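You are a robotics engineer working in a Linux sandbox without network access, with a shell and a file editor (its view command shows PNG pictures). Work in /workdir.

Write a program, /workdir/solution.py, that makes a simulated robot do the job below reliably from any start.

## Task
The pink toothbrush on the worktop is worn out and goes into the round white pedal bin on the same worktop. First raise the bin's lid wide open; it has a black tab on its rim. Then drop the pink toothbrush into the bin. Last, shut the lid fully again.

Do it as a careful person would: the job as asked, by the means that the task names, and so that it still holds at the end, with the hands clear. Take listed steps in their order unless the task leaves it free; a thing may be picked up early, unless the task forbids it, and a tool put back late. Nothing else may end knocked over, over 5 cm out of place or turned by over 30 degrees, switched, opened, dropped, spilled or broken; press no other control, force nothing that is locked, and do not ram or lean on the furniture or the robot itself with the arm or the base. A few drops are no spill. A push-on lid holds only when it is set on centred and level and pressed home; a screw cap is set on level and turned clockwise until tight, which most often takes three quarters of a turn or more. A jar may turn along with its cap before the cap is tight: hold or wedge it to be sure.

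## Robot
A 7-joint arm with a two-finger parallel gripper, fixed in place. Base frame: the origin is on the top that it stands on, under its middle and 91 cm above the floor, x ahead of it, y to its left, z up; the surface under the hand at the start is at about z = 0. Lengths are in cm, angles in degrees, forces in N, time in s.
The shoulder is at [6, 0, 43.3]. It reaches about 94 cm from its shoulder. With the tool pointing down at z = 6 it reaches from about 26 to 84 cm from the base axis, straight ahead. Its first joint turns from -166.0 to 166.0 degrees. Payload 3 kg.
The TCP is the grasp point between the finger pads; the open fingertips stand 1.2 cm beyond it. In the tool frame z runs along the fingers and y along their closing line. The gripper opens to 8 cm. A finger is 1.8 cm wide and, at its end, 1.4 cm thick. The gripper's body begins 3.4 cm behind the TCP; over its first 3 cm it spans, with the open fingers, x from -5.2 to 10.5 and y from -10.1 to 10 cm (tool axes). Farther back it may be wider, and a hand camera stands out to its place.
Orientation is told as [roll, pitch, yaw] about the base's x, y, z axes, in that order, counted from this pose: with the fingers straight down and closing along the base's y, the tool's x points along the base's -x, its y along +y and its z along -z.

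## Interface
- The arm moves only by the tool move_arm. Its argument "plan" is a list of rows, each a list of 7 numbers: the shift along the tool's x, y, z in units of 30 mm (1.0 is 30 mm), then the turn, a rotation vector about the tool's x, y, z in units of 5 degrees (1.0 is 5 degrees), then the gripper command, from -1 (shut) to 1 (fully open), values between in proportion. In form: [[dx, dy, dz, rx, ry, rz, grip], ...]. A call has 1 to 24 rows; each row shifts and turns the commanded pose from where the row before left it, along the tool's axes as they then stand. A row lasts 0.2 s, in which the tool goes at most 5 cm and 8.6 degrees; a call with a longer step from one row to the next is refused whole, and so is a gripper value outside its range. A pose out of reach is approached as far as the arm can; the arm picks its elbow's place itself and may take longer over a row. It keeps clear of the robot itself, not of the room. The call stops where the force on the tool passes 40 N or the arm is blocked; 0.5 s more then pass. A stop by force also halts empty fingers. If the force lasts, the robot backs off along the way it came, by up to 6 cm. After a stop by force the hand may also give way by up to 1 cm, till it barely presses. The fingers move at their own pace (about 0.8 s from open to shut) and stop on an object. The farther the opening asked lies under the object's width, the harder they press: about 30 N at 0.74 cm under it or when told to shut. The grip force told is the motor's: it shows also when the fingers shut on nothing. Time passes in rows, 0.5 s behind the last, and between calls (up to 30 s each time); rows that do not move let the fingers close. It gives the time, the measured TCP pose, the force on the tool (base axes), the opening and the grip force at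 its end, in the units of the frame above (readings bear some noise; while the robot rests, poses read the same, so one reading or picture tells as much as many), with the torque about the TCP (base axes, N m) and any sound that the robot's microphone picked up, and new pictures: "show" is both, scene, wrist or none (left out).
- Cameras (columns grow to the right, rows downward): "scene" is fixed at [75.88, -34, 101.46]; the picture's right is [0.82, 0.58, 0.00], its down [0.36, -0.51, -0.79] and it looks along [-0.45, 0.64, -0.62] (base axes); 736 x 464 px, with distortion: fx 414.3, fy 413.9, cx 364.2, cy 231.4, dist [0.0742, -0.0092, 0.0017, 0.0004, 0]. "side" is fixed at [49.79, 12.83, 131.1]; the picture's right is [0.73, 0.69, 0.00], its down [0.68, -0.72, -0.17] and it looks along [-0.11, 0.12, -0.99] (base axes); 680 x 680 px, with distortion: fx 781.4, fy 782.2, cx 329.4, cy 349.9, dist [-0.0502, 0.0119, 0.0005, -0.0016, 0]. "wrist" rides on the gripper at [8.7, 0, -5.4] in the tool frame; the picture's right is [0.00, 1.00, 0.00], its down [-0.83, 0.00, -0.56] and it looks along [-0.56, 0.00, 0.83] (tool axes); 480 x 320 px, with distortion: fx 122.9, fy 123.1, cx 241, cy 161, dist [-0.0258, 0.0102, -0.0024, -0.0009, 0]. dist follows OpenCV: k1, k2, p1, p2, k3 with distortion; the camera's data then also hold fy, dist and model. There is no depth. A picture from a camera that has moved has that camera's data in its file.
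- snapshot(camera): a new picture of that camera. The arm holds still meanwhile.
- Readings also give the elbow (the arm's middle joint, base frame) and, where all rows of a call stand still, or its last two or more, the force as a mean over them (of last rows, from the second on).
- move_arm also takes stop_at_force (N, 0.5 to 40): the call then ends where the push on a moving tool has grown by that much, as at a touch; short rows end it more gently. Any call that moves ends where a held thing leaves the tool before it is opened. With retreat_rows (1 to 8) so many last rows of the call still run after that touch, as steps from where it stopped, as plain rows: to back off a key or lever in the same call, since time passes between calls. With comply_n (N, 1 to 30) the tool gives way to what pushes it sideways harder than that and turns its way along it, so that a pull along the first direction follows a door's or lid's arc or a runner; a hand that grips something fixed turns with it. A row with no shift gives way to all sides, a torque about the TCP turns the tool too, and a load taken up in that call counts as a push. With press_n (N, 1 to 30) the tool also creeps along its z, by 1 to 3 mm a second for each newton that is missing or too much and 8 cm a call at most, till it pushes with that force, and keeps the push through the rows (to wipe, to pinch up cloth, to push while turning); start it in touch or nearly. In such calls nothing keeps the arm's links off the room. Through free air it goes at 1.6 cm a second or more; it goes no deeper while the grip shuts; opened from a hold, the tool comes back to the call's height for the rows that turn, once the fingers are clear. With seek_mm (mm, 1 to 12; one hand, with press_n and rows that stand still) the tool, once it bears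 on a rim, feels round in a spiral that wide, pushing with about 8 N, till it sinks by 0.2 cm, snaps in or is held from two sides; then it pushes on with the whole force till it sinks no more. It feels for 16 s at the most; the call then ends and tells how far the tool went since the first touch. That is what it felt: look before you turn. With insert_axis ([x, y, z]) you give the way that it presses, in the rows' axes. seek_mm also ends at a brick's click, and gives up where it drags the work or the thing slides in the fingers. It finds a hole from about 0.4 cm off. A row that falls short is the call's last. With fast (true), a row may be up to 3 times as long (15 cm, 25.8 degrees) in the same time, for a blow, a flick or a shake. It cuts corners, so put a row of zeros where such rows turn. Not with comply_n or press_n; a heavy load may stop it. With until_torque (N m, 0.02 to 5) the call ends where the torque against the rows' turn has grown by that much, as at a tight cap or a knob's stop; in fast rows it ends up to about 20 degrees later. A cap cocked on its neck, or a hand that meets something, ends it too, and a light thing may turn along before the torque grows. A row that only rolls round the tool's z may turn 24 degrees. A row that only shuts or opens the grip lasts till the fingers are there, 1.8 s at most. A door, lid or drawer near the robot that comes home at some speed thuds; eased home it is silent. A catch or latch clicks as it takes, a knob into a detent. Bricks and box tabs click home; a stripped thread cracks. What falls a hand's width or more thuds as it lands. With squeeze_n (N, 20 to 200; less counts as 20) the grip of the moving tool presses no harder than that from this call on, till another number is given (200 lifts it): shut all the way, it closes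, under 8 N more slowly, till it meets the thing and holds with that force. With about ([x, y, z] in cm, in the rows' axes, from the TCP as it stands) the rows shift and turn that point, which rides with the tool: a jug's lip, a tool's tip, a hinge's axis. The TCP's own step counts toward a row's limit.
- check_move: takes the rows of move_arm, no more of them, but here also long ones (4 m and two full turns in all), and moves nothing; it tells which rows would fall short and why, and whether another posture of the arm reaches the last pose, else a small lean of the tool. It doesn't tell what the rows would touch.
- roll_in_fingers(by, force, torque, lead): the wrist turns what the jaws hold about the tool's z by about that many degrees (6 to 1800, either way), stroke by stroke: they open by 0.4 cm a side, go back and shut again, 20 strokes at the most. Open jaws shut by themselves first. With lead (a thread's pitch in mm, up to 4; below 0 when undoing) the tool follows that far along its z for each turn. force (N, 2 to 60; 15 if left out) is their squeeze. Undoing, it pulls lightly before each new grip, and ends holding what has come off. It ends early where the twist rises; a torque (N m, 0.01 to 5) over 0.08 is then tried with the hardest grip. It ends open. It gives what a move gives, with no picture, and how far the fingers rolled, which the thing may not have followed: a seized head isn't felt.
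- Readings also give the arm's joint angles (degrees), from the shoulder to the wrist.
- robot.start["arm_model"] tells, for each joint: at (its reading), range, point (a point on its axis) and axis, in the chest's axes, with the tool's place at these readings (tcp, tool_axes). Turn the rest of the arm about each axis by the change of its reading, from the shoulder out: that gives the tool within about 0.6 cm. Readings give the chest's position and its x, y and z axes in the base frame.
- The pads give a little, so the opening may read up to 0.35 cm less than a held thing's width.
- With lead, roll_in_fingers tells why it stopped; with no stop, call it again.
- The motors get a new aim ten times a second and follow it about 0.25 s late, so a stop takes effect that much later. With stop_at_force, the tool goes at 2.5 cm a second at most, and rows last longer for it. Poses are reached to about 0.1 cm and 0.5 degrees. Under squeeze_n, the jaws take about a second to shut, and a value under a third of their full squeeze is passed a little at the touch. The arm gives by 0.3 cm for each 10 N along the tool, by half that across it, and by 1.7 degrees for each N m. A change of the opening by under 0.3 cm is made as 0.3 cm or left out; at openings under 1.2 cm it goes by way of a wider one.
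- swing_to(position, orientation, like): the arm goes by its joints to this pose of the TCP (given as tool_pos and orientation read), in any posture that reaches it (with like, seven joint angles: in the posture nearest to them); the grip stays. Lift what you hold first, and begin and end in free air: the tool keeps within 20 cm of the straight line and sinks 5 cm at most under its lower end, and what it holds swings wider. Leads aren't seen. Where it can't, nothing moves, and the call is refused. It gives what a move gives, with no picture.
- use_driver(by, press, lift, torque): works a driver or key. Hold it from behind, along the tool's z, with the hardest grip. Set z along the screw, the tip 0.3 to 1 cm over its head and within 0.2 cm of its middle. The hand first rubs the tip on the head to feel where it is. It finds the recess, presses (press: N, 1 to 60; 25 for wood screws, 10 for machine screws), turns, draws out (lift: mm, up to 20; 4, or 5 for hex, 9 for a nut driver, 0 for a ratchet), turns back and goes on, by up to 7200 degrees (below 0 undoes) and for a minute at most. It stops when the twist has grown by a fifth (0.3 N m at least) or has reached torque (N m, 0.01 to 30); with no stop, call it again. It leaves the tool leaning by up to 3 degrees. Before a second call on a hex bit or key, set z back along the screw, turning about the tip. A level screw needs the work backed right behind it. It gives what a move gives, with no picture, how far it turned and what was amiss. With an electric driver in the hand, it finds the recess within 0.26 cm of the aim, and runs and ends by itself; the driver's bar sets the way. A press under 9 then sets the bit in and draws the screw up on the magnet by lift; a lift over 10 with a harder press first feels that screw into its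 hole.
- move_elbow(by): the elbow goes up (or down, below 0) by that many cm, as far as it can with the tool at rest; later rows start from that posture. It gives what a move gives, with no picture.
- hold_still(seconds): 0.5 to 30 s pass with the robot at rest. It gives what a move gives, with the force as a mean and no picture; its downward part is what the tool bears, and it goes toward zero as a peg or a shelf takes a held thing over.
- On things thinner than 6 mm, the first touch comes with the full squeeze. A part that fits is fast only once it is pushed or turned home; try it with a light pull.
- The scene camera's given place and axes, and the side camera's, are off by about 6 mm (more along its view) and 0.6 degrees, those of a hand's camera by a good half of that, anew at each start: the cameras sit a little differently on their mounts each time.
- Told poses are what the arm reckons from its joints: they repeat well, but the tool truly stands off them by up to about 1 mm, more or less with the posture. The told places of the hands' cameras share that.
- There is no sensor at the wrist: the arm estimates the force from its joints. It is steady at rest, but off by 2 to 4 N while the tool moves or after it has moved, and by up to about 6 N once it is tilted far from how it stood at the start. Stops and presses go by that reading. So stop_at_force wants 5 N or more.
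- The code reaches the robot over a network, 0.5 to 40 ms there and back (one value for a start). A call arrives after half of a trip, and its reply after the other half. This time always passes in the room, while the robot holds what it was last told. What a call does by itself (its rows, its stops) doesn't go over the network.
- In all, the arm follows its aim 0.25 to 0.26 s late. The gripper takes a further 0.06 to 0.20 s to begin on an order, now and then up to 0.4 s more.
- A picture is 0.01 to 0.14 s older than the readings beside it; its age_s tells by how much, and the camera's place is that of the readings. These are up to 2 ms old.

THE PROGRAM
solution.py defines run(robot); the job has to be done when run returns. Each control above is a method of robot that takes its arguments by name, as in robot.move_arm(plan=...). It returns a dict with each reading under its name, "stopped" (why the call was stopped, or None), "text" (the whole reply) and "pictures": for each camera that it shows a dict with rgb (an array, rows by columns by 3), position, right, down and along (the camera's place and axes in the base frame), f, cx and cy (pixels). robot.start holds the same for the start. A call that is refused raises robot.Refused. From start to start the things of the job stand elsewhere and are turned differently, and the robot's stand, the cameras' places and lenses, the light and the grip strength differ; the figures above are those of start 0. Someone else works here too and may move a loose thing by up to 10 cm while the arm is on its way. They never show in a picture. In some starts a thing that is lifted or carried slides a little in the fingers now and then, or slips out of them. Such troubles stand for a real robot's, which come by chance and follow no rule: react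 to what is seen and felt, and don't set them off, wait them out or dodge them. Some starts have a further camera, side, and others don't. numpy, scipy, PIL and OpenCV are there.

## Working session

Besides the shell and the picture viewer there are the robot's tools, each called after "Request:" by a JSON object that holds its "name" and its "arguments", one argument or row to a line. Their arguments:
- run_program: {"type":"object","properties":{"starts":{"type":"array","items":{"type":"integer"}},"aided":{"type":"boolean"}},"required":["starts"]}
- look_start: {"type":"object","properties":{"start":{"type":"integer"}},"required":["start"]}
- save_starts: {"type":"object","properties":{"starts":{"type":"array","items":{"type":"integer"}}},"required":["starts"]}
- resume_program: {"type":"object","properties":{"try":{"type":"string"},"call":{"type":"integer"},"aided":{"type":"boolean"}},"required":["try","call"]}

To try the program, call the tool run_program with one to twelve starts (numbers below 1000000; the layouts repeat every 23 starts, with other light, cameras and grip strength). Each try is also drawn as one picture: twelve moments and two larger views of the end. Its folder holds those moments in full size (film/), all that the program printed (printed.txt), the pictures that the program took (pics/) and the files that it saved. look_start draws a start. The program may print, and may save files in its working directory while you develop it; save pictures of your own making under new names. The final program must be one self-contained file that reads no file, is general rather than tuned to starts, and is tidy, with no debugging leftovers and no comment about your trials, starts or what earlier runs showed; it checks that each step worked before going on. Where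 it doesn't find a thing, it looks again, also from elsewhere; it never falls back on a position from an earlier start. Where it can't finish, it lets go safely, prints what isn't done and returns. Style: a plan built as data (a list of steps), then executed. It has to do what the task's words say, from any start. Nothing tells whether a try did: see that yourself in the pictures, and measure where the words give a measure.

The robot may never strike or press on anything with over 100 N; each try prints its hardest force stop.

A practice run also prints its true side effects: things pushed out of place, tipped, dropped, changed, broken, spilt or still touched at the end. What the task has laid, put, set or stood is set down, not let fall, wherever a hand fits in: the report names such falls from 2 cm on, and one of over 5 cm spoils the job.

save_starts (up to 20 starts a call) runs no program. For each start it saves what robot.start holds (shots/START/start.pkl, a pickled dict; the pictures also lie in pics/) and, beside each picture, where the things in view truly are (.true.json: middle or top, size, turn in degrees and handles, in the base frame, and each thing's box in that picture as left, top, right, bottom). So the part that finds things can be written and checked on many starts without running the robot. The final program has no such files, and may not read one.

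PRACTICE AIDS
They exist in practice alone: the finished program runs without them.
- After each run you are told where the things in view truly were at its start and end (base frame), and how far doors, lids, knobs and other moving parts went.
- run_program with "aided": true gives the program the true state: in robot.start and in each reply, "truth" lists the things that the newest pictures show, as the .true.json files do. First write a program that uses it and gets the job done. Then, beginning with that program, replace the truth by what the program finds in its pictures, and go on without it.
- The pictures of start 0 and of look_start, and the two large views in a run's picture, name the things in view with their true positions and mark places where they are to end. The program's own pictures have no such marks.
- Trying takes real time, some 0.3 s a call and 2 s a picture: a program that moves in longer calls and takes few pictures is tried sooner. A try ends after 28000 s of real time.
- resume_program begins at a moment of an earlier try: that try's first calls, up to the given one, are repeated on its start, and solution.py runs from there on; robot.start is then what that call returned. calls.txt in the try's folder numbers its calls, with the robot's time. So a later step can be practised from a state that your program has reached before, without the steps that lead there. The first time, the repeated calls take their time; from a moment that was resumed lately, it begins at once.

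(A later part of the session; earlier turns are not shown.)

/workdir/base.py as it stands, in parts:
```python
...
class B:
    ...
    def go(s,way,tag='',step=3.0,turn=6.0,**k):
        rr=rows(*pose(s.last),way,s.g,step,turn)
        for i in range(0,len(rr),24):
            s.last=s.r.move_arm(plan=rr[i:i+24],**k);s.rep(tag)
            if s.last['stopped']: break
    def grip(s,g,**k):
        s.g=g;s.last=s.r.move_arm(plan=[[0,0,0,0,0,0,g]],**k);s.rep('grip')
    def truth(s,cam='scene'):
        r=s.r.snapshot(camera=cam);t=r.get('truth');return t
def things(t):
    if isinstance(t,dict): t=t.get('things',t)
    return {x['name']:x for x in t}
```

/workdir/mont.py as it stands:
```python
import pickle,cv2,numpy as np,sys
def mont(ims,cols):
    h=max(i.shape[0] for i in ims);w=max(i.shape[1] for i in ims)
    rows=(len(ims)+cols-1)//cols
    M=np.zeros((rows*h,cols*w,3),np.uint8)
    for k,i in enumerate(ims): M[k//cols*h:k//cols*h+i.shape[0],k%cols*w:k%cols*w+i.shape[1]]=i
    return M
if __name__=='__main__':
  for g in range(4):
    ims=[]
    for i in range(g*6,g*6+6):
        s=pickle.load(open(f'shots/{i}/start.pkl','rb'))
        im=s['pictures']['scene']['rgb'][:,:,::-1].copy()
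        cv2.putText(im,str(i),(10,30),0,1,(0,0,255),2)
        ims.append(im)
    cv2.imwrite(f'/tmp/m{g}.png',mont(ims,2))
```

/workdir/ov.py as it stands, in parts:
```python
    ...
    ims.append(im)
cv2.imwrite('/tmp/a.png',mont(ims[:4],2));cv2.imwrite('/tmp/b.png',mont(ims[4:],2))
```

```bash
cd /workdir; ls runs/003_start19 runs/003_start19/pics; grep -v -E '^(clock|tool_pos|orientation|contact|mean|torque|gripper|joint angles|elbow|chest)' runs/003_start19/printed.txt | cut -c1-400; cat runs/003_start19/calls.txt | head -20
```

```text
runs/003_start19:
calls.txt
film
film.png
pics
printed.txt
solution.py

runs/003_start19/pics:
000_scene.json
000_scene.png
000_side.json
000_side.png
000_wrist.json
000_wrist.png
001_wrist.json
001_wrist.png
002_wrist.json
002_wrist.png
003_wrist.json
003_wrist.png
004_wrist.json
004_wrist.png
006_wrist.json
006_wrist.png
007_scene.json
007_scene.png
007_wrist.json
007_wrist.png
008_scene.json
008_scene.png
008_wrist.json
008_wrist.png
009_scene.json
009_scene.png
009_wrist.json
009_wrist.png
010_scene.json
010_scene.png
010_wrist.json
010_wrist.png
011_scene.json
011_scene.png
011_wrist.json
011_wrist.png
012_scene.json
012_scene.png
012_wrist.json
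012_wrist.png
013_scene.json
013_scene.png
013_wrist.json
013_wrist.png
014_scene.json
014_scene.png
014_wrist.json
014_wrist.png
015_scene.json
015_scene.png
015_wrist.json
015_wrist.png
017_scene.json
017_scene.png
018_scene.json
018_scene.png
023_scene.json
023_scene.png
023_wrist.json
023_wrist.png
025_scene.json
025_scene.png
026_scene.json
026_scene.png
031_scene.json
031_scene.png
031_wrist.json
031_wrist.png
033_scene.json
033_scene.png
034_scene.json
034_scene.png
039_scene.json
039_scene.png
039_wrist.json
039_wrist.png
041_scene.json
041_scene.png
042_scene.json
042_scene.png
047_scene.json
047_scene.png
047_wrist.json
047_wrist.png
049_scene.json
049_scene.png
[{'name': 'pedal bin lid', 'centre': [54.7, -10.3, 36.3], 'handles': [[41.1, -10.0, 35.1]], 'moves': 'turns', 'axis': [0.02, 1.0, 0.0], 'pivot': [67.3, -10.5, 34.9], 'now': -0.0, 'shut_open': [0.0, 94.0]}, {'name': 'toothbrush', 'centre': [28.9, 1.6, 0.8], 'size': [19.0, 1.5, 1.7], 'yaw': 96.0, 'tilt': 0, 'foot_top_z': [0.0, 1.7], 'handles': [[29.3, -2.2, 0.4]]}, {'name': 'pedal bin', 'centre': [5
down t 2.4 [41.06, -9.94, 55.1] [-0.1, 0.0, -0.8] F [0.4, -1.2, 0.4] T [0.06, 0.11, 0.0] w 8.0 0.1 q [-11.2, -35.5, -3.5, 134.7, -2.1, 80.8, -12.9] None []
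down t 3.7 [41.18, -10.01, 45.19] [0.0, 0.0, -1.3] F [0.2, -0.5, 0.6] T [-0.03, 0.13, -0.04] w 8.0 0.2 q [-11.3, -33.7, -4.1, 147.9, -2.5, 65.8, -12.4] None []
down t 4.7 [41.02, -10.03, 40.06] [0.0, 0.0, -1.3] F [-0.1, 0.0, 0.1] T [-0.06, 0.1, -0.02] w 8.0 0.0 q [-11.3, -30.9, -4.5, 153.7, -2.8, 57.2, -12.5] None []
down t 5.8 [41.12, -10.0, 37.57] [0.0, 0.0, -1.3] F [-0.9, -0.5, 0.8] T [-0.09, -0.11, -0.06] w 8.0 0.1 q [-11.3, -28.6, -4.7, 155.8, -2.8, 52.7, -12.4] None []
down t 6.9 [41.14, -9.93, 35.09] [0.0, 0.0, -0.7] F [1.8, -2.2, -1.0] T [0.09, 0.21, 0.03] w 8.0 0.1 q [-11.1, -26.0, -4.9, 157.8, -2.9, 48.2, -12.8] None []
grip t 8.1 [41.12, -9.95, 35.09] [0.0, 0.0, -0.8] F [1.9, -2.6, -1.0] T [0.07, 0.24, 0.01] w 7.38 29.4 q [-11.1, -26.0, -4.9, 157.8, -2.9, 48.1, -12.9] None []
joints allow a turn about the tool's z of: [180.0, -240.0]
lift 15 t 9.7 [42.06, -10.0, 41.89] [0.2, 0.2, -0.8] F [-1.4, 0.1, -1.3] T [0.05, -0.01, -0.08] w 7.35 29.3 q [-10.8, -30.0, -4.5, 150.1, -2.5, 60.1, -12.6] None []
15.6 [54.8, -10.2, 17.3]
lift 30 t 11.2 [44.69, -10.06, 48.15] [0.0, 0.2, -1.2] F [1.4, -0.1, -4.5] T [0.14, 0.04, 0.07] w 7.35 28.1 q [-10.3, -28.0, -3.7, 139.2, -1.9, 69.0, -11.7] None []
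31.0 [54.7, -10.2, 17.3]
lift 45 t 12.8 [48.89, -10.19, 53.5] [-0.1, -0.2, -1.1] F [2.8, 0.8, -6.2] T [-0.17, 0.21, 0.02] w 7.3 27.0 q [-9.6, -21.7, -3.2, 126.0, -1.3, 75.5, -11.1] None []
46.6 [54.6, -10.2, 17.3]
lift 60 t 14.3 [54.4, -10.3, 57.55] [0.0, 0.0, -1.3] F [3.5, -1.2, -9.8] T [0.0, 0.05, -0.1] w 7.25 24.6 q [-8.9, -12.0, -2.7, 110.7, -0.6, 81.3, -10.3] None []
62.4 [54.5, -10.2, 17.3]
lift 75 t 15.4 [57.36, -10.25, 59.52] [-0.1, -0.2, -0.8] F [-0.4, 0.4, 0.4] T [-0.21, -0.05, -0.08] w 5.1 0.0 q [-8.6, -6.8, -2.5, 102.3, -0.3, 84.3, -10.3] stopped in row 3: the held thing left the tool; the commanded pose is now the measured one []
70.6 [54.5, -10.2, 17.3]
lift 90 t 17.2 [67.48, -10.5, 61.11] [-0.2, 0.2, -0.9] F [0.1, 0.5, -1.3] T [-0.23, 0.02, -0.04] w 0.0 20.6 q [-8.0, 13.9, -2.0, 73.8, 0.2, 92.5, -9.0] None []
92.9 [54.5, -10.2, 17.3]
lift t 18.1 [68.74, -10.52, 61.11] [0.4, 0.1, -1.3] F [-8.3, 0.2, -2.6] T [-0.12, -0.02, 0.0] w 0.0 20.3 q [-8.1, 16.9, -2.0, 69.4, 1.0, 93.8, -8.6] None []
{'name': 'pedal bin lid', 'centre': [69.8, -10.5, 47.3], 'handles': [[69.8, -10.6, 61.0]], 'moves': 'turns', 'axis': [-0.04, 1.0, 0.0], 'pivot': [67.4, -10.6, 34.9], 'now': 94.0, 'shut_open': [0.0, 94.0]}
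grip t 19.9 [68.56, -10.97, 61.18] [0.3, 0.3, -1.4] F [-5.2, -10.1, -0.6] T [0.11, 0.05, 0.21] w 7.88 0.1 q [-8.4, 16.9, -2.1, 69.3, 0.9, 94.2, -8.9] None []
{'name': 'pedal bin lid', 'centre': [70.5, -8.8, 47.4], 'handles': [[70.3, -8.9, 61.0]], 'moves': 'turns', 'axis': [-0.23, 0.97, 0.0], 'pivot': [68.3, -9.3, 34.9], 'now': 94.0, 'shut_open': [0.0, 94.0]}
re t 24.3 [69.46, -10.31, 61.15] [0.2, -0.4, -0.2] F [-8.7, -5.4, 3.1] T [0.36, -0.24, 0.5] w 7.97 0.1 q [-7.9, 18.1, -1.8, 67.7, 0.8, 93.9, -9.4] None []
grip t 27.0 [69.56, -10.31, 61.09] [0.5, -1.0, -0.1] F [-3.7, -5.0, 0.4] T [0.47, -0.11, 0.42] w 0.0 0.1 q [-8.1, 17.8, -1.7, 68.4, 1.2, 93.0, -9.6] None []
lower t 28.5 [65.32, -10.2, 60.89] [-0.6, 0.4, -1.9] F [-0.8, -0.6, -0.5] T [0.1, 0.08, -0.09] w 0.0 0.0 q [-7.6, 9.1, -2.2, 80.6, -0.3, 90.7, -7.9] None []
grip t 29.9 [65.31, -10.2, 60.87] [-0.6, 0.5, -1.9] F [-0.9, -0.4, -0.8] T [0.07, 0.07, -0.08] w 8.0 0.2 q [-7.6, 9.1, -2.2, 80.6, -0.3, 90.6, -7.9] None []
joints allow a turn about the tool's z of: [120.0, -200.0]
85 {'name': 'pedal bin lid', 'centre': [72.2, -7.8, 47.4], 'handles': [[72.0, -7.9, 61.0]], 'moves': 'turns', 'axis': [-0.44, 0.9, 0.0], 'pivot': [70.2, -8.8, 34.9], 'now': 94.0, 'shut_open': [0.0, 94.0]}
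re t 34.5 [69.29, -10.52, 61.01] [-0.1, 0.1, -1.0] F [0.2, -1.0, -1.1] T [0.02, 0.12, 0.05] w 8.0 0.1 q [-7.8, 18.1, -2.0, 68.0, 0.5, 94.0, -8.7] None []
grip t 37.2 [69.27, -10.52, 61.03] [-0.1, 0.1, -1.1] F [0.9, -0.5, 0.0] T [0.05, 0.13, 0.07] w 0.0 0.1 q [-7.8, 18.1, -2.1, 67.8, 0.5, 94.2, -8.7] None []
lower t 38.7 [60.77, -10.43, 60.25] [-0.1, 0.0, -1.1] F [1.4, 0.3, -0.4] T [0.0, 0.26, 0.04] w 0.0 0.1 q [-8.2, -0.2, -2.6, 93.5, -0.1, 86.7, -9.7] None []
grip t 40.1 [60.75, -10.37, 60.26] [-0.1, 0.1, -1.1] F [2.3, 0.4, -2.2] T [-0.07, 0.27, 0.04] w 8.0 0.2 q [-8.1, -0.2, -2.5, 93.5, -0.1, 86.8, -9.6] None []
joints allow a turn about the tool's z of: [120.0, -190.0]
75 {'name': 'pedal bin lid', 'centre': [72.2, -7.8, 47.4], 'handles': [[72.0, -7.9, 61.0]], 'moves': 'turns', 'axis': [-0.44, 0.9, 0.0], 'pivot': [70.2, -8.8, 34.9], 'now': 94.0, 'shut_open': [0.0, 94.0]}
re t 45.1 [69.34, -10.48, 61.0] [0.1, -0.2, -1.1] F [0.6, 0.4, -0.5] T [-0.06, 0.05, 0.05] w 8.0 0.0 q [-7.8, 18.1, -2.1, 68.0, 0.8, 93.8, -8.7] None []
grip t 48.2 [69.33, -10.48, 61.02] [0.1, -0.1, -1.1] F [1.4, 1.3, -0.6] T [-0.13, 0.18, 0.0] w 0.0 29.3 q [-7.8, 18.1, -2.1, 67.9, 0.8, 93.9, -8.7] None []
lower t 50.8 [54.32, -10.35, 57.67] [0.2, -0.2, -1.1] F [1.1, 0.3, 0.6] T [-0.19, 0.25, 0.01] w 0.0 29.2 q [-8.6, -12.2, -3.2, 110.8, -0.5, 81.2, -10.5] None []
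grip t 52.3 [54.42, -10.34, 57.72] [0.1, -0.2, -1.1] F [1.3, 0.6, 0.2] T [-0.18, 0.27, 0.0] w 8.0 0.0 q [-8.6, -12.1, -3.2, 110.6, -0.5, 81.3, -10.5] None []
joints allow a turn about the tool's z of: [130.0, -200.0]
60 {'name': 'pedal bin lid', 'centre': [72.2, -7.8, 47.4], 'handles': [[72.0, -7.9, 61.0]], 'moves': 'turns', 'axis': [-0.44, 0.9, 0.0], 'pivot': [70.2, -8.8, 34.9], 'now': 94.0, 'shut_open': [0.0, 94.0]}
re t 57.7 [69.31, -10.44, 60.99] [0.0, 0.3, -1.1] F [0.4, -0.5, -1.5] T [-0.06, 0.06, -0.1] w 8.0 0.0 q [-7.5, 18.4, -2.4, 67.4, 0.7, 94.6, -8.6] None []
grip t 60.4 [69.33, -10.52, 60.95] [0.0, 0.4, -1.2] F [1.2, 0.3, -0.8] T [-0.07, 0.11, 0.0] w 0.0 25.7 q [-7.6, 18.5, -2.4, 67.2, 0.7, 94.7, -8.7] None []
lower t 63.0 [49.0, -10.1, 53.48] [-0.3, -0.3, -1.1] F [-0.6, -1.9, -0.7] T [0.1, 0.04, 0.06] w 0.0 25.6 q [-8.7, -21.7, -3.8, 126.1, -1.7, 75.3, -10.7] None []
grip t 64.5 [49.0, -10.1, 53.47] [-0.3, -0.3, -1.1] F [-0.5, -1.9, -0.9] T [0.09, 0.08, 0.06] w 8.0 0.1 q [-8.7, -21.7, -3.8, 126.1, -1.7, 75.2, -10.7] None []
joints allow a turn about the tool's z of: [140.0, -250.0]
45 {'name': 'pedal bin lid', 'centre': [72.2, -7.8, 47.4], 'handles': [[72.0, -7.9, 61.0]], 'moves': 'turns', 'axis': [-0.44, 0.9, 0.0], 'pivot': [70.2, -8.8, 34.9], 'now': 94.0, 'shut_open': [0.0, 94.0]}
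1 2.4 s move_arm
2 3.7 s move_arm
3 4.7 s move_arm
4 5.8 s move_arm
5 6.9 s move_arm
6 8.1 s move_arm
7 9.7 s move_arm
8 11.2 s move_arm
9 12.8 s move_arm
10 14.3 s move_arm
11 15.4 s move_arm
12 17.2 s move_arm
13 18.1 s move_arm
14 19.9 s move_arm
15 23.4 s hold_still
16 23.5 s snapshot
17 23.5 s snapshot
18 24.3 s move_arm
19 27.0 s move_arm
20 28.5 s move_arm
```

View /workdir/runs/003_start19/film.png

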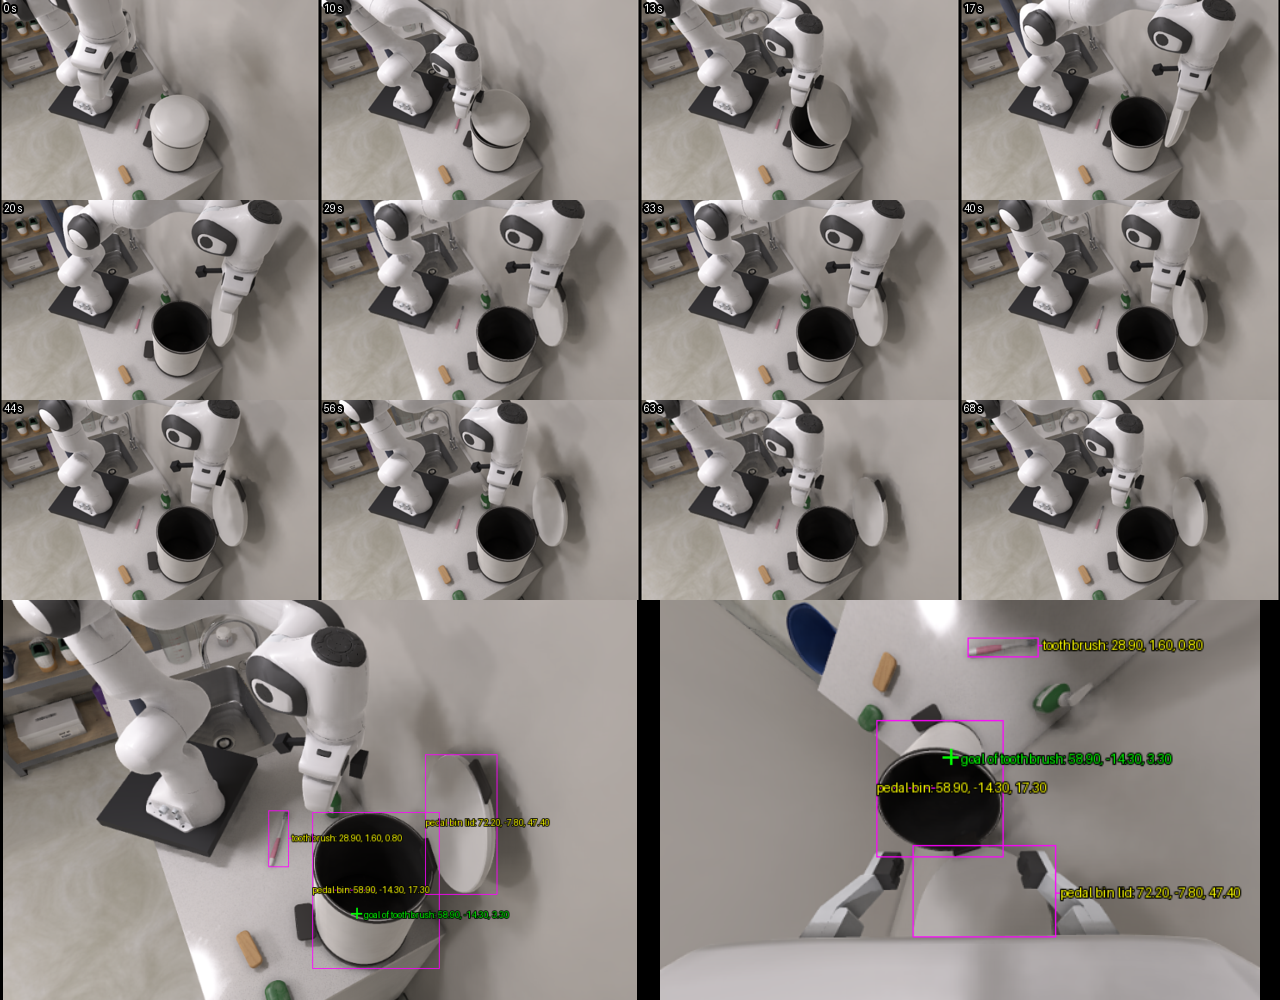

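```bash
cd /workdir; cat > show.py <<'E'
import sys,glob
from lib import *
d=sys.argv[1];cam=sys.argv[2];sc=float(sys.argv[3]);cols=int(sys.argv[4]);sel=sys.argv[5:] 
fs=sorted(glob.glob(f'{d}/pics/*_{cam}.png'))
if sel: fs=[f for f in fs if int(f.split('/')[-1][:3]) in [int(x) for x in sel]]
ims=[]
for f in fs:
    im=cv2.resize(cv2.imread(f),None,fx=sc,fy=sc,interpolation=cv2.INTER_CUBIC if sc>1 else cv2.INTER_AREA);cv2.putText(im,f.split('/')[-1][:3],(5,20),0,.7,(0,0,255),2);ims.append(im)
cv2.imwrite('/tmp/a.png',mont(ims,cols));print(len(ims))
E
python3 show.py runs/003_start19 wrist 1.3 3 1 2 3 4 6 7 8 9 10 11 12 13; cp /tmp/a.png /tmp/b.png;python3 show.py runs/003_start19 scene 1 2 7 9 11 12 14 15
```

```text
12
6
```

View /tmp/b.png

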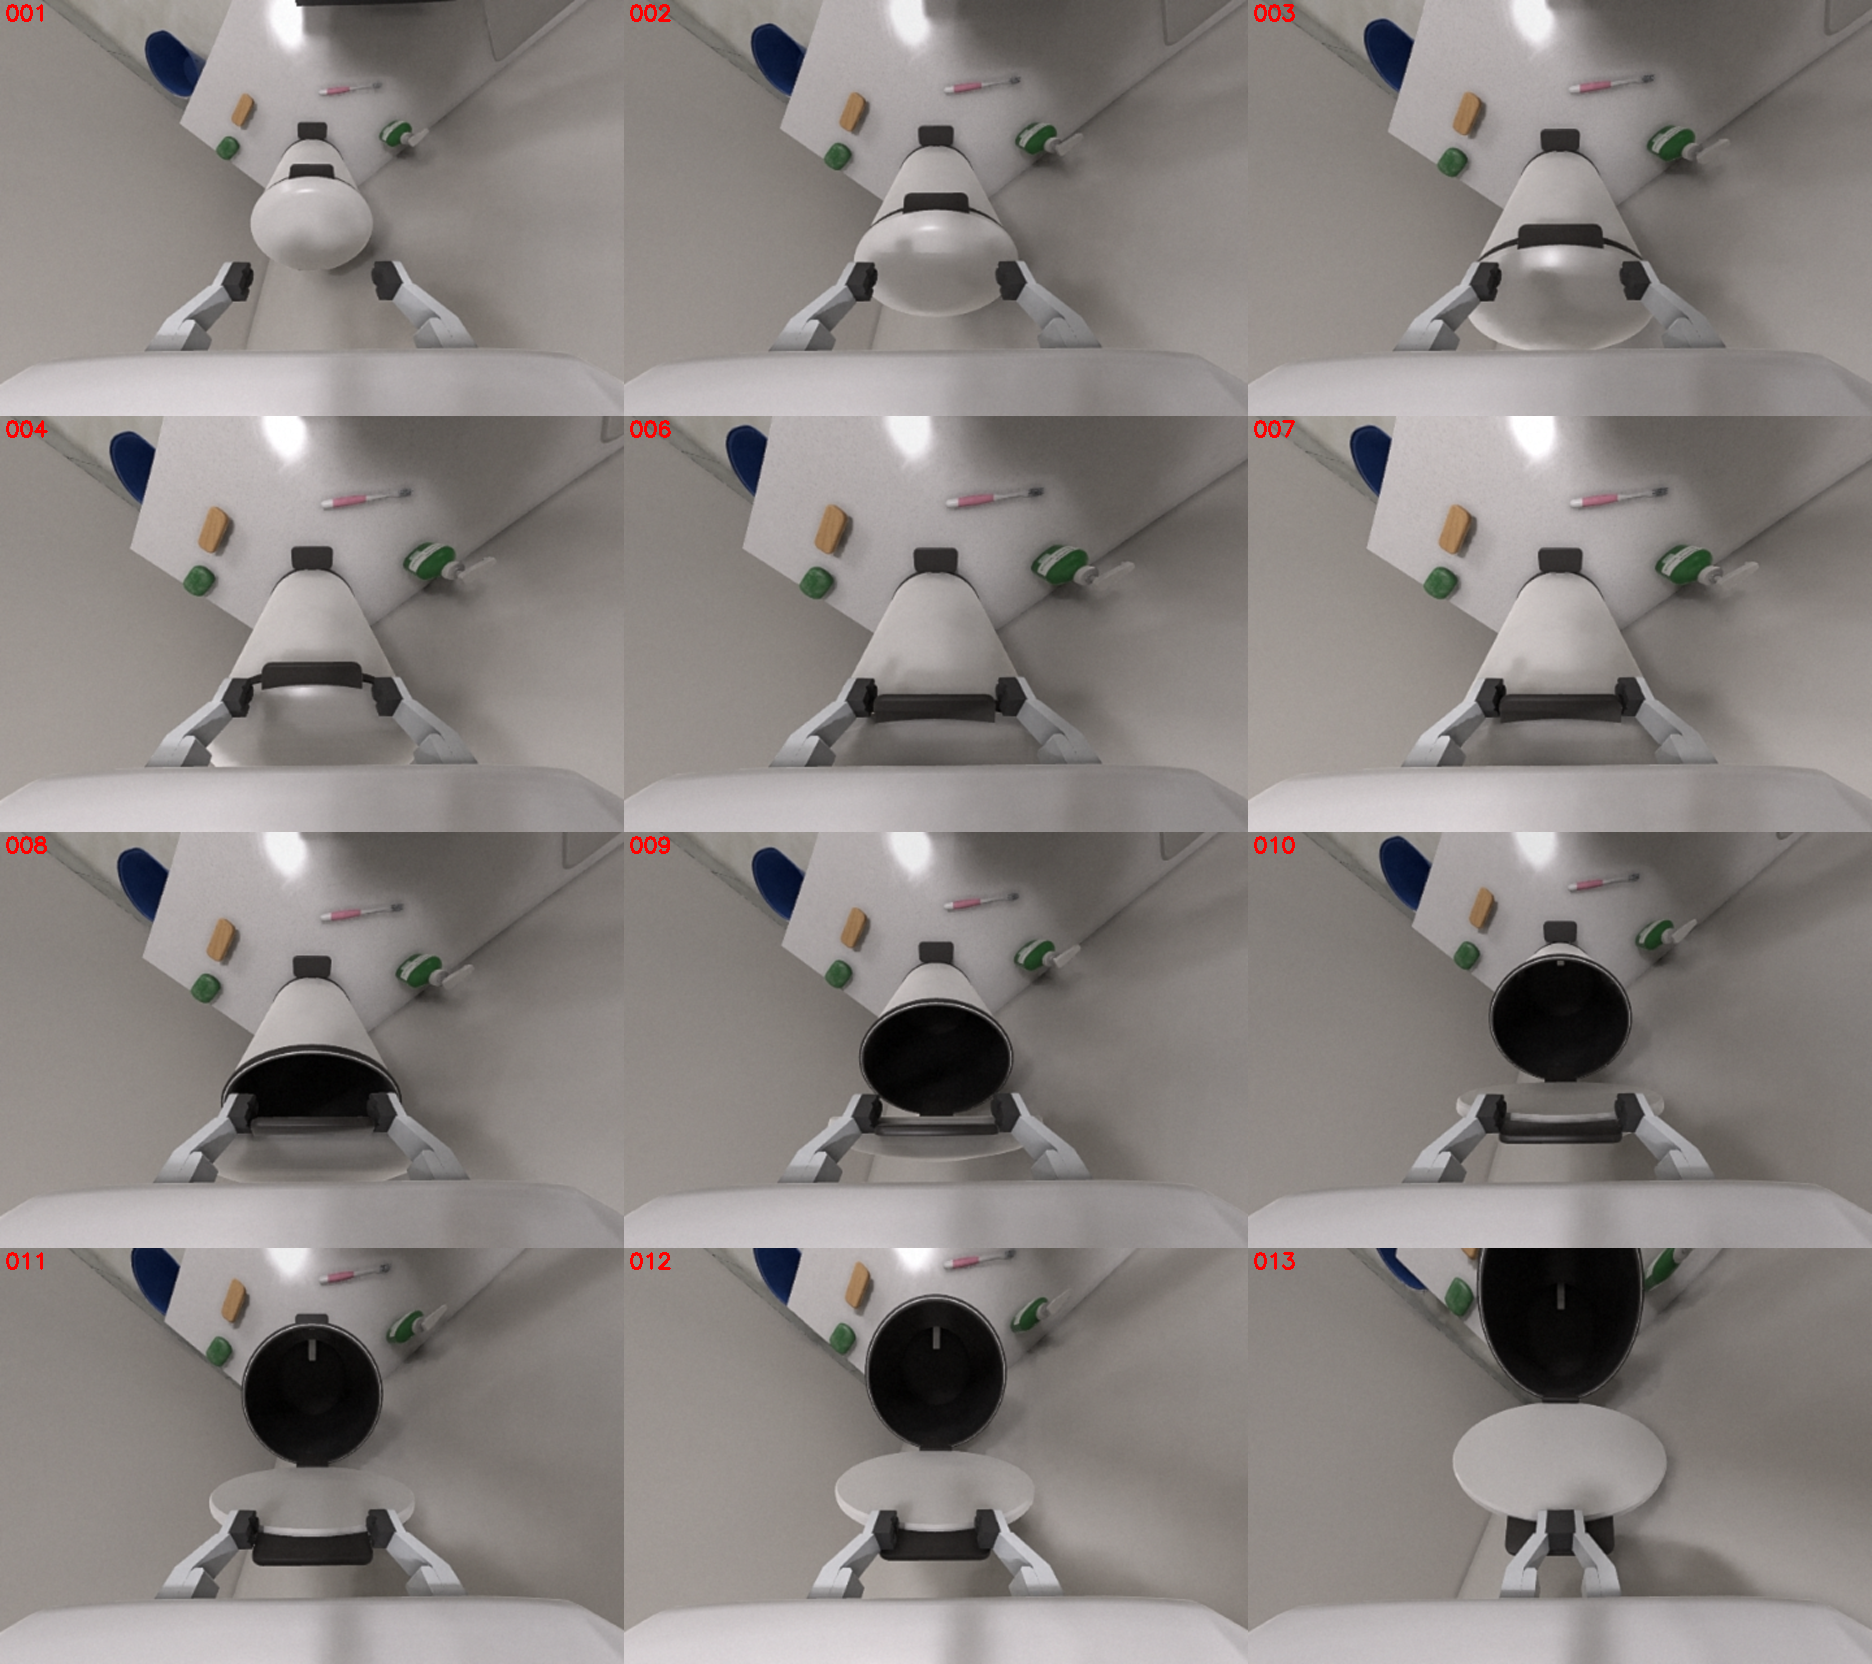

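View /tmp/a.png

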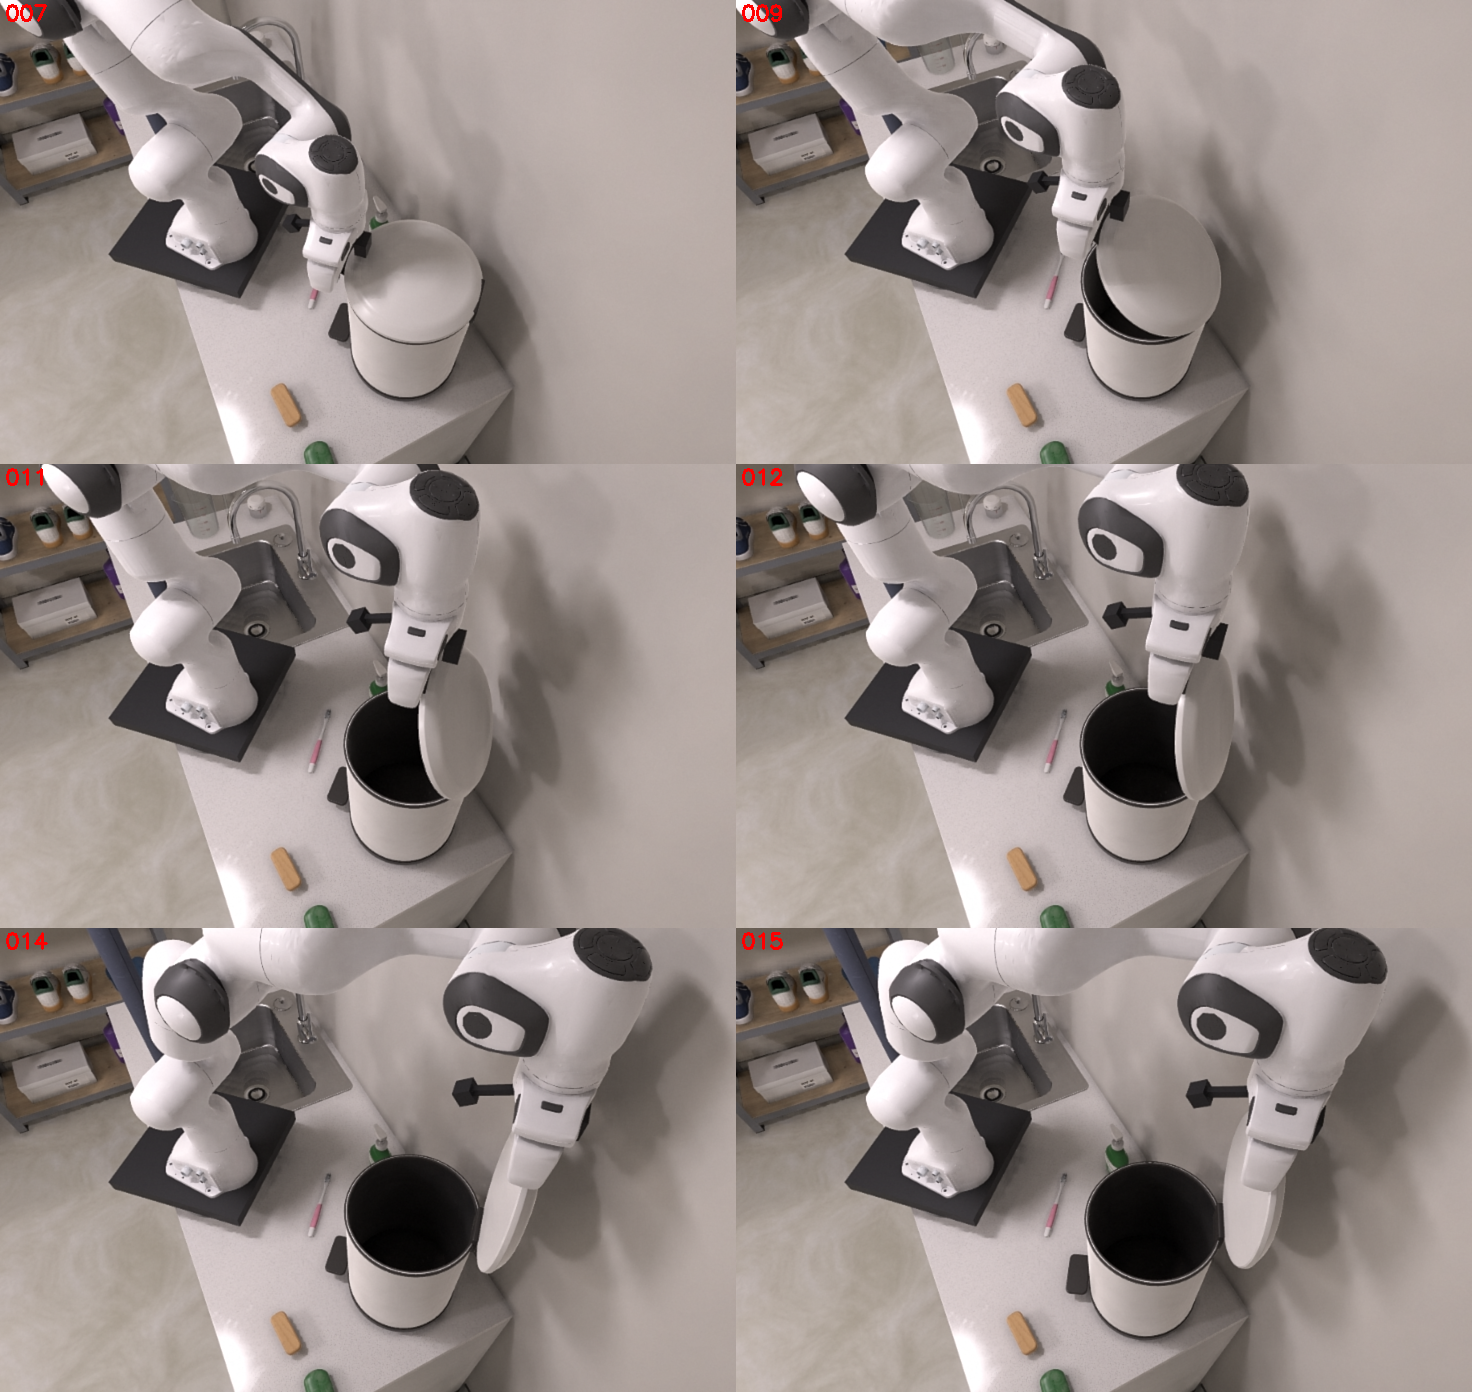

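```bash
cd /workdir; cat > e2.py <<'E'
def run(robot):
    b=B(robot);T=things(robot.start['truth'])
    l=T['pedal bin lid'];h=np.array(l['handles'][0]);pv=np.array(l['pivot']);u=h-pv;u[2]=0;u/=np.linalg.norm(u);ax=np.cross(u,[0,0,1.])
    z=np.array([0,0,-1.]);R=np.c_[u,np.cross(z,u),z]
    h=h-0.3*u
    def rot(a): return Rot.from_rotvec(ax*np.radians(a)).as_matrix()
    def at(a): return pv+rot(a)@(h-pv)
    def now():
        T=things(b.truth());return T['pedal bin lid']['now'],T['pedal bin']['centre'],T['pedal bin']['yaw']
    b.go([(h+[0,0,5],R)]);b.go([(h,R)],step=1)
    a0=0
    for a1 in (8,20,35,50,65,75,82,88):
        if a0>a1: continue
        if a0<3: 
            b.go([(at(0)+[0,0,5],R)]);b.go([(h,R)],step=1)
        Rs=(lambda a: rot(max(0,a-a0)*0.4)@R)
        b.go([(at(a0),R)],step=1)
        b.grip(-1,squeeze_n=20)
        b.go([(at(a),Rs(a)) for a in np.linspace(a0,a1,int((a1-a0)/3)+2)[1:]],'lift')
        print('held',now())
        b.grip(1)
        for k in range(3):
            print([x for x in b.last['text'].split('\n') if x.split(':')[0] not in b.last]);print(a1,b.last['clock'],now())
            b.last=robot.hold_still(seconds=2)
        a0=now()[0]
        if a0<a1-5: b.go([(at(a1)+4*rot(a1)@u,R),(at(a1/2)+6*rot(a1/2)@u,R)])
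E
cat base.py e2.py > solution.py
```

```text
(no output)
```

Request:
{"name": "run_program", "arguments": {
  "starts": [19],
  "aided": true
}}

```text
start 19: the program ran to its end; ended at 148 s after 114 calls; force stops 1, the hardest at 40 N; side effects: none; picture: runs/004_start19/film.png
truly, at the start (base frame, cm): pedal bin lid middle [54.7, -10.3, 36.3], turned to -0.0 degrees (shut 0.0, open 94.0); toothbrush middle [28.9, 1.6, 0.8], turned 96.0 degrees; pedal bin middle [54.8, -10.3, 17.3], turned -91.0 degrees
truly, at the end (base frame, cm): pedal bin lid middle [68.8, -11.2, 47.5], turned to 91.2 degrees (shut 0.0, open 94.0); toothbrush middle [28.9, 1.6, 0.8], turned 96.0 degrees; pedal bin middle [54.6, -10.5, 17.3], turned -92.0 degrees
truly, parts that move: pedal bin lid turns from 0 (shut) to 94 (open) degrees: -0 at the start, -0 to 91.2 on the way, 91.2 at the end; pedal turns from 0 (shut) to 6 (open) degrees: -0 at the start, -0 to -0 on the way, -0 at the end; soap dispenser pump slides from 0 (shut) to 13 (open) mm: -0 at the start, -0 to -0 on the way, -0 at the end
 -0.3] T [-0.07, 0.05, 0.04] w 7.97 0.0 q [-8.9, -33.7, -5.1, 134.3, -3.0, 79.3, -11.4] None []
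 t 107.2 [41.4, -10.01, 40.14] [-0.1, 0.1, -1.2] F [0.2, -1.7, 0.2] T [0.1, 0.05, -0.03] w 7.97 0.1 q [-9.2, -30.3, -6.4, 153.0, -3.9, 57.3, -11.4] None []
 t 108.9 [41.44, -10.01, 35.11] [-0.1, 0.1, -1.1] F [0.4, -0.4, 1.0] T [0.07, 0.04, -0.06] w 7.97 0.0 q [-9.2, -25.4, -6.9, 157.3, -4.1, 48.1, -11.5] None []
 t 109.6 [41.41, -10.0, 35.12] [0.1, -0.4, -0.6] F [0.6, -1.2, 0.8] T [0.13, 0.11, 0.02] w 7.97 0.0 q [-9.0, -25.7, -7.1, 157.6, -4.0, 47.7, -12.2] None []
grip t 110.6 [41.39, -9.97, 35.1] [0.1, -0.4, -0.6] F [0.8, -0.9, 0.8] T [0.08, 0.08, 0.02] w 7.6 18.5 q [-9.0, -25.7, -7.1, 157.6, -3.9, 47.7, -12.2] None []
lift t 115.9 [58.81, -10.39, 59.11] [0.4, 28.4, -1.2] F [0.1, 3.2, -7.7] T [-0.14, -0.15, 0.0] w 7.53 17.6 q [-6.9, 19.0, -3.4, 66.9, -3.4, 122.1, -10.2] None []
lift t 117.0 [60.45, -10.91, 59.97] [-0.1, 29.4, -2.0] F [-0.9, -4.0, 2.1] T [-0.1, 0.01, 0.0] w 7.3 17.0 q [-7.2, 26.0, -3.6, 55.0, -3.6, 128.1, -10.3] stopped in row 3: the force on the tool passed its limit at 40 N (the readings are from after the stop); the commanded pose is now the measured one []
held (76.5, [54.6, -10.6, 17.3], -93.0)
grip t 118.0 [60.51, -10.84, 59.91] [-0.1, 29.4, -2.0] F [-1.1, -0.7, -0.7] T [-0.06, -0.14, -0.04] w 8.0 0.1 q [-7.1, 26.1, -3.6, 55.0, -3.5, 128.1, -10.1] None []
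[]
82 118.0 (76.6, [54.6, -10.6, 17.3], -93.0)
[]
82 120.5 (76.6, [54.6, -10.6, 17.3], -93.0)
[]
82 123.1 (76.6, [54.6, -10.6, 17.3], -93.0)
 t 128.9 [43.29, -10.05, 55.92] [0.3, 0.0, -1.0] F [1.1, -0.2, 0.2] T [-0.15, 0.22, -0.1] w 8.0 0.0 q [-9.2, -31.4, -4.7, 130.4, -2.2, 81.0, -11.8] None []
 t 133.2 [61.63, -10.33, 60.11] [-0.2, 0.2, -1.0] F [-0.6, -1.5, -1.0] T [-0.01, -0.05, -0.1] w 8.0 0.1 q [-7.2, 1.4, -3.3, 91.7, -0.1, 87.0, -9.5] None []
grip t 137.3 [61.62, -10.35, 60.08] [-0.2, 0.2, -1.0] F [-0.7, -1.5, -0.9] T [0.01, -0.06, -0.1] w 0.0 20.1 q [-7.2, 1.4, -3.3, 91.8, -0.2, 86.9, -9.5] None []
lift t 138.7 [66.57, -10.4, 60.91] [0.1, 4.5, -1.1] F [1.0, 0.7, -0.4] T [-0.05, 0.16, 0.09] w 0.0 20.9 q [-7.1, 15.7, -3.1, 70.6, 0.2, 98.2, -9.0] None []
held (91.2, [54.6, -10.5, 17.3], -92.0)
grip t 140.3 [66.56, -10.42, 60.87] [0.1, 4.5, -1.1] F [0.9, 0.3, -0.6] T [0.02, 0.19, 0.1] w 8.0 0.2 q [-7.1, 15.7, -3.1, 70.6, 0.2, 98.1, -9.0] None []
[]
88 140.3 (91.2, [54.6, -10.5, 17.3], -92.0)
[]
88 142.8 (91.2, [54.6, -10.5, 17.3], -92.0)
[]
88 145.4 (91.2, [54.6, -10.5, 17.3], -92.0)
```

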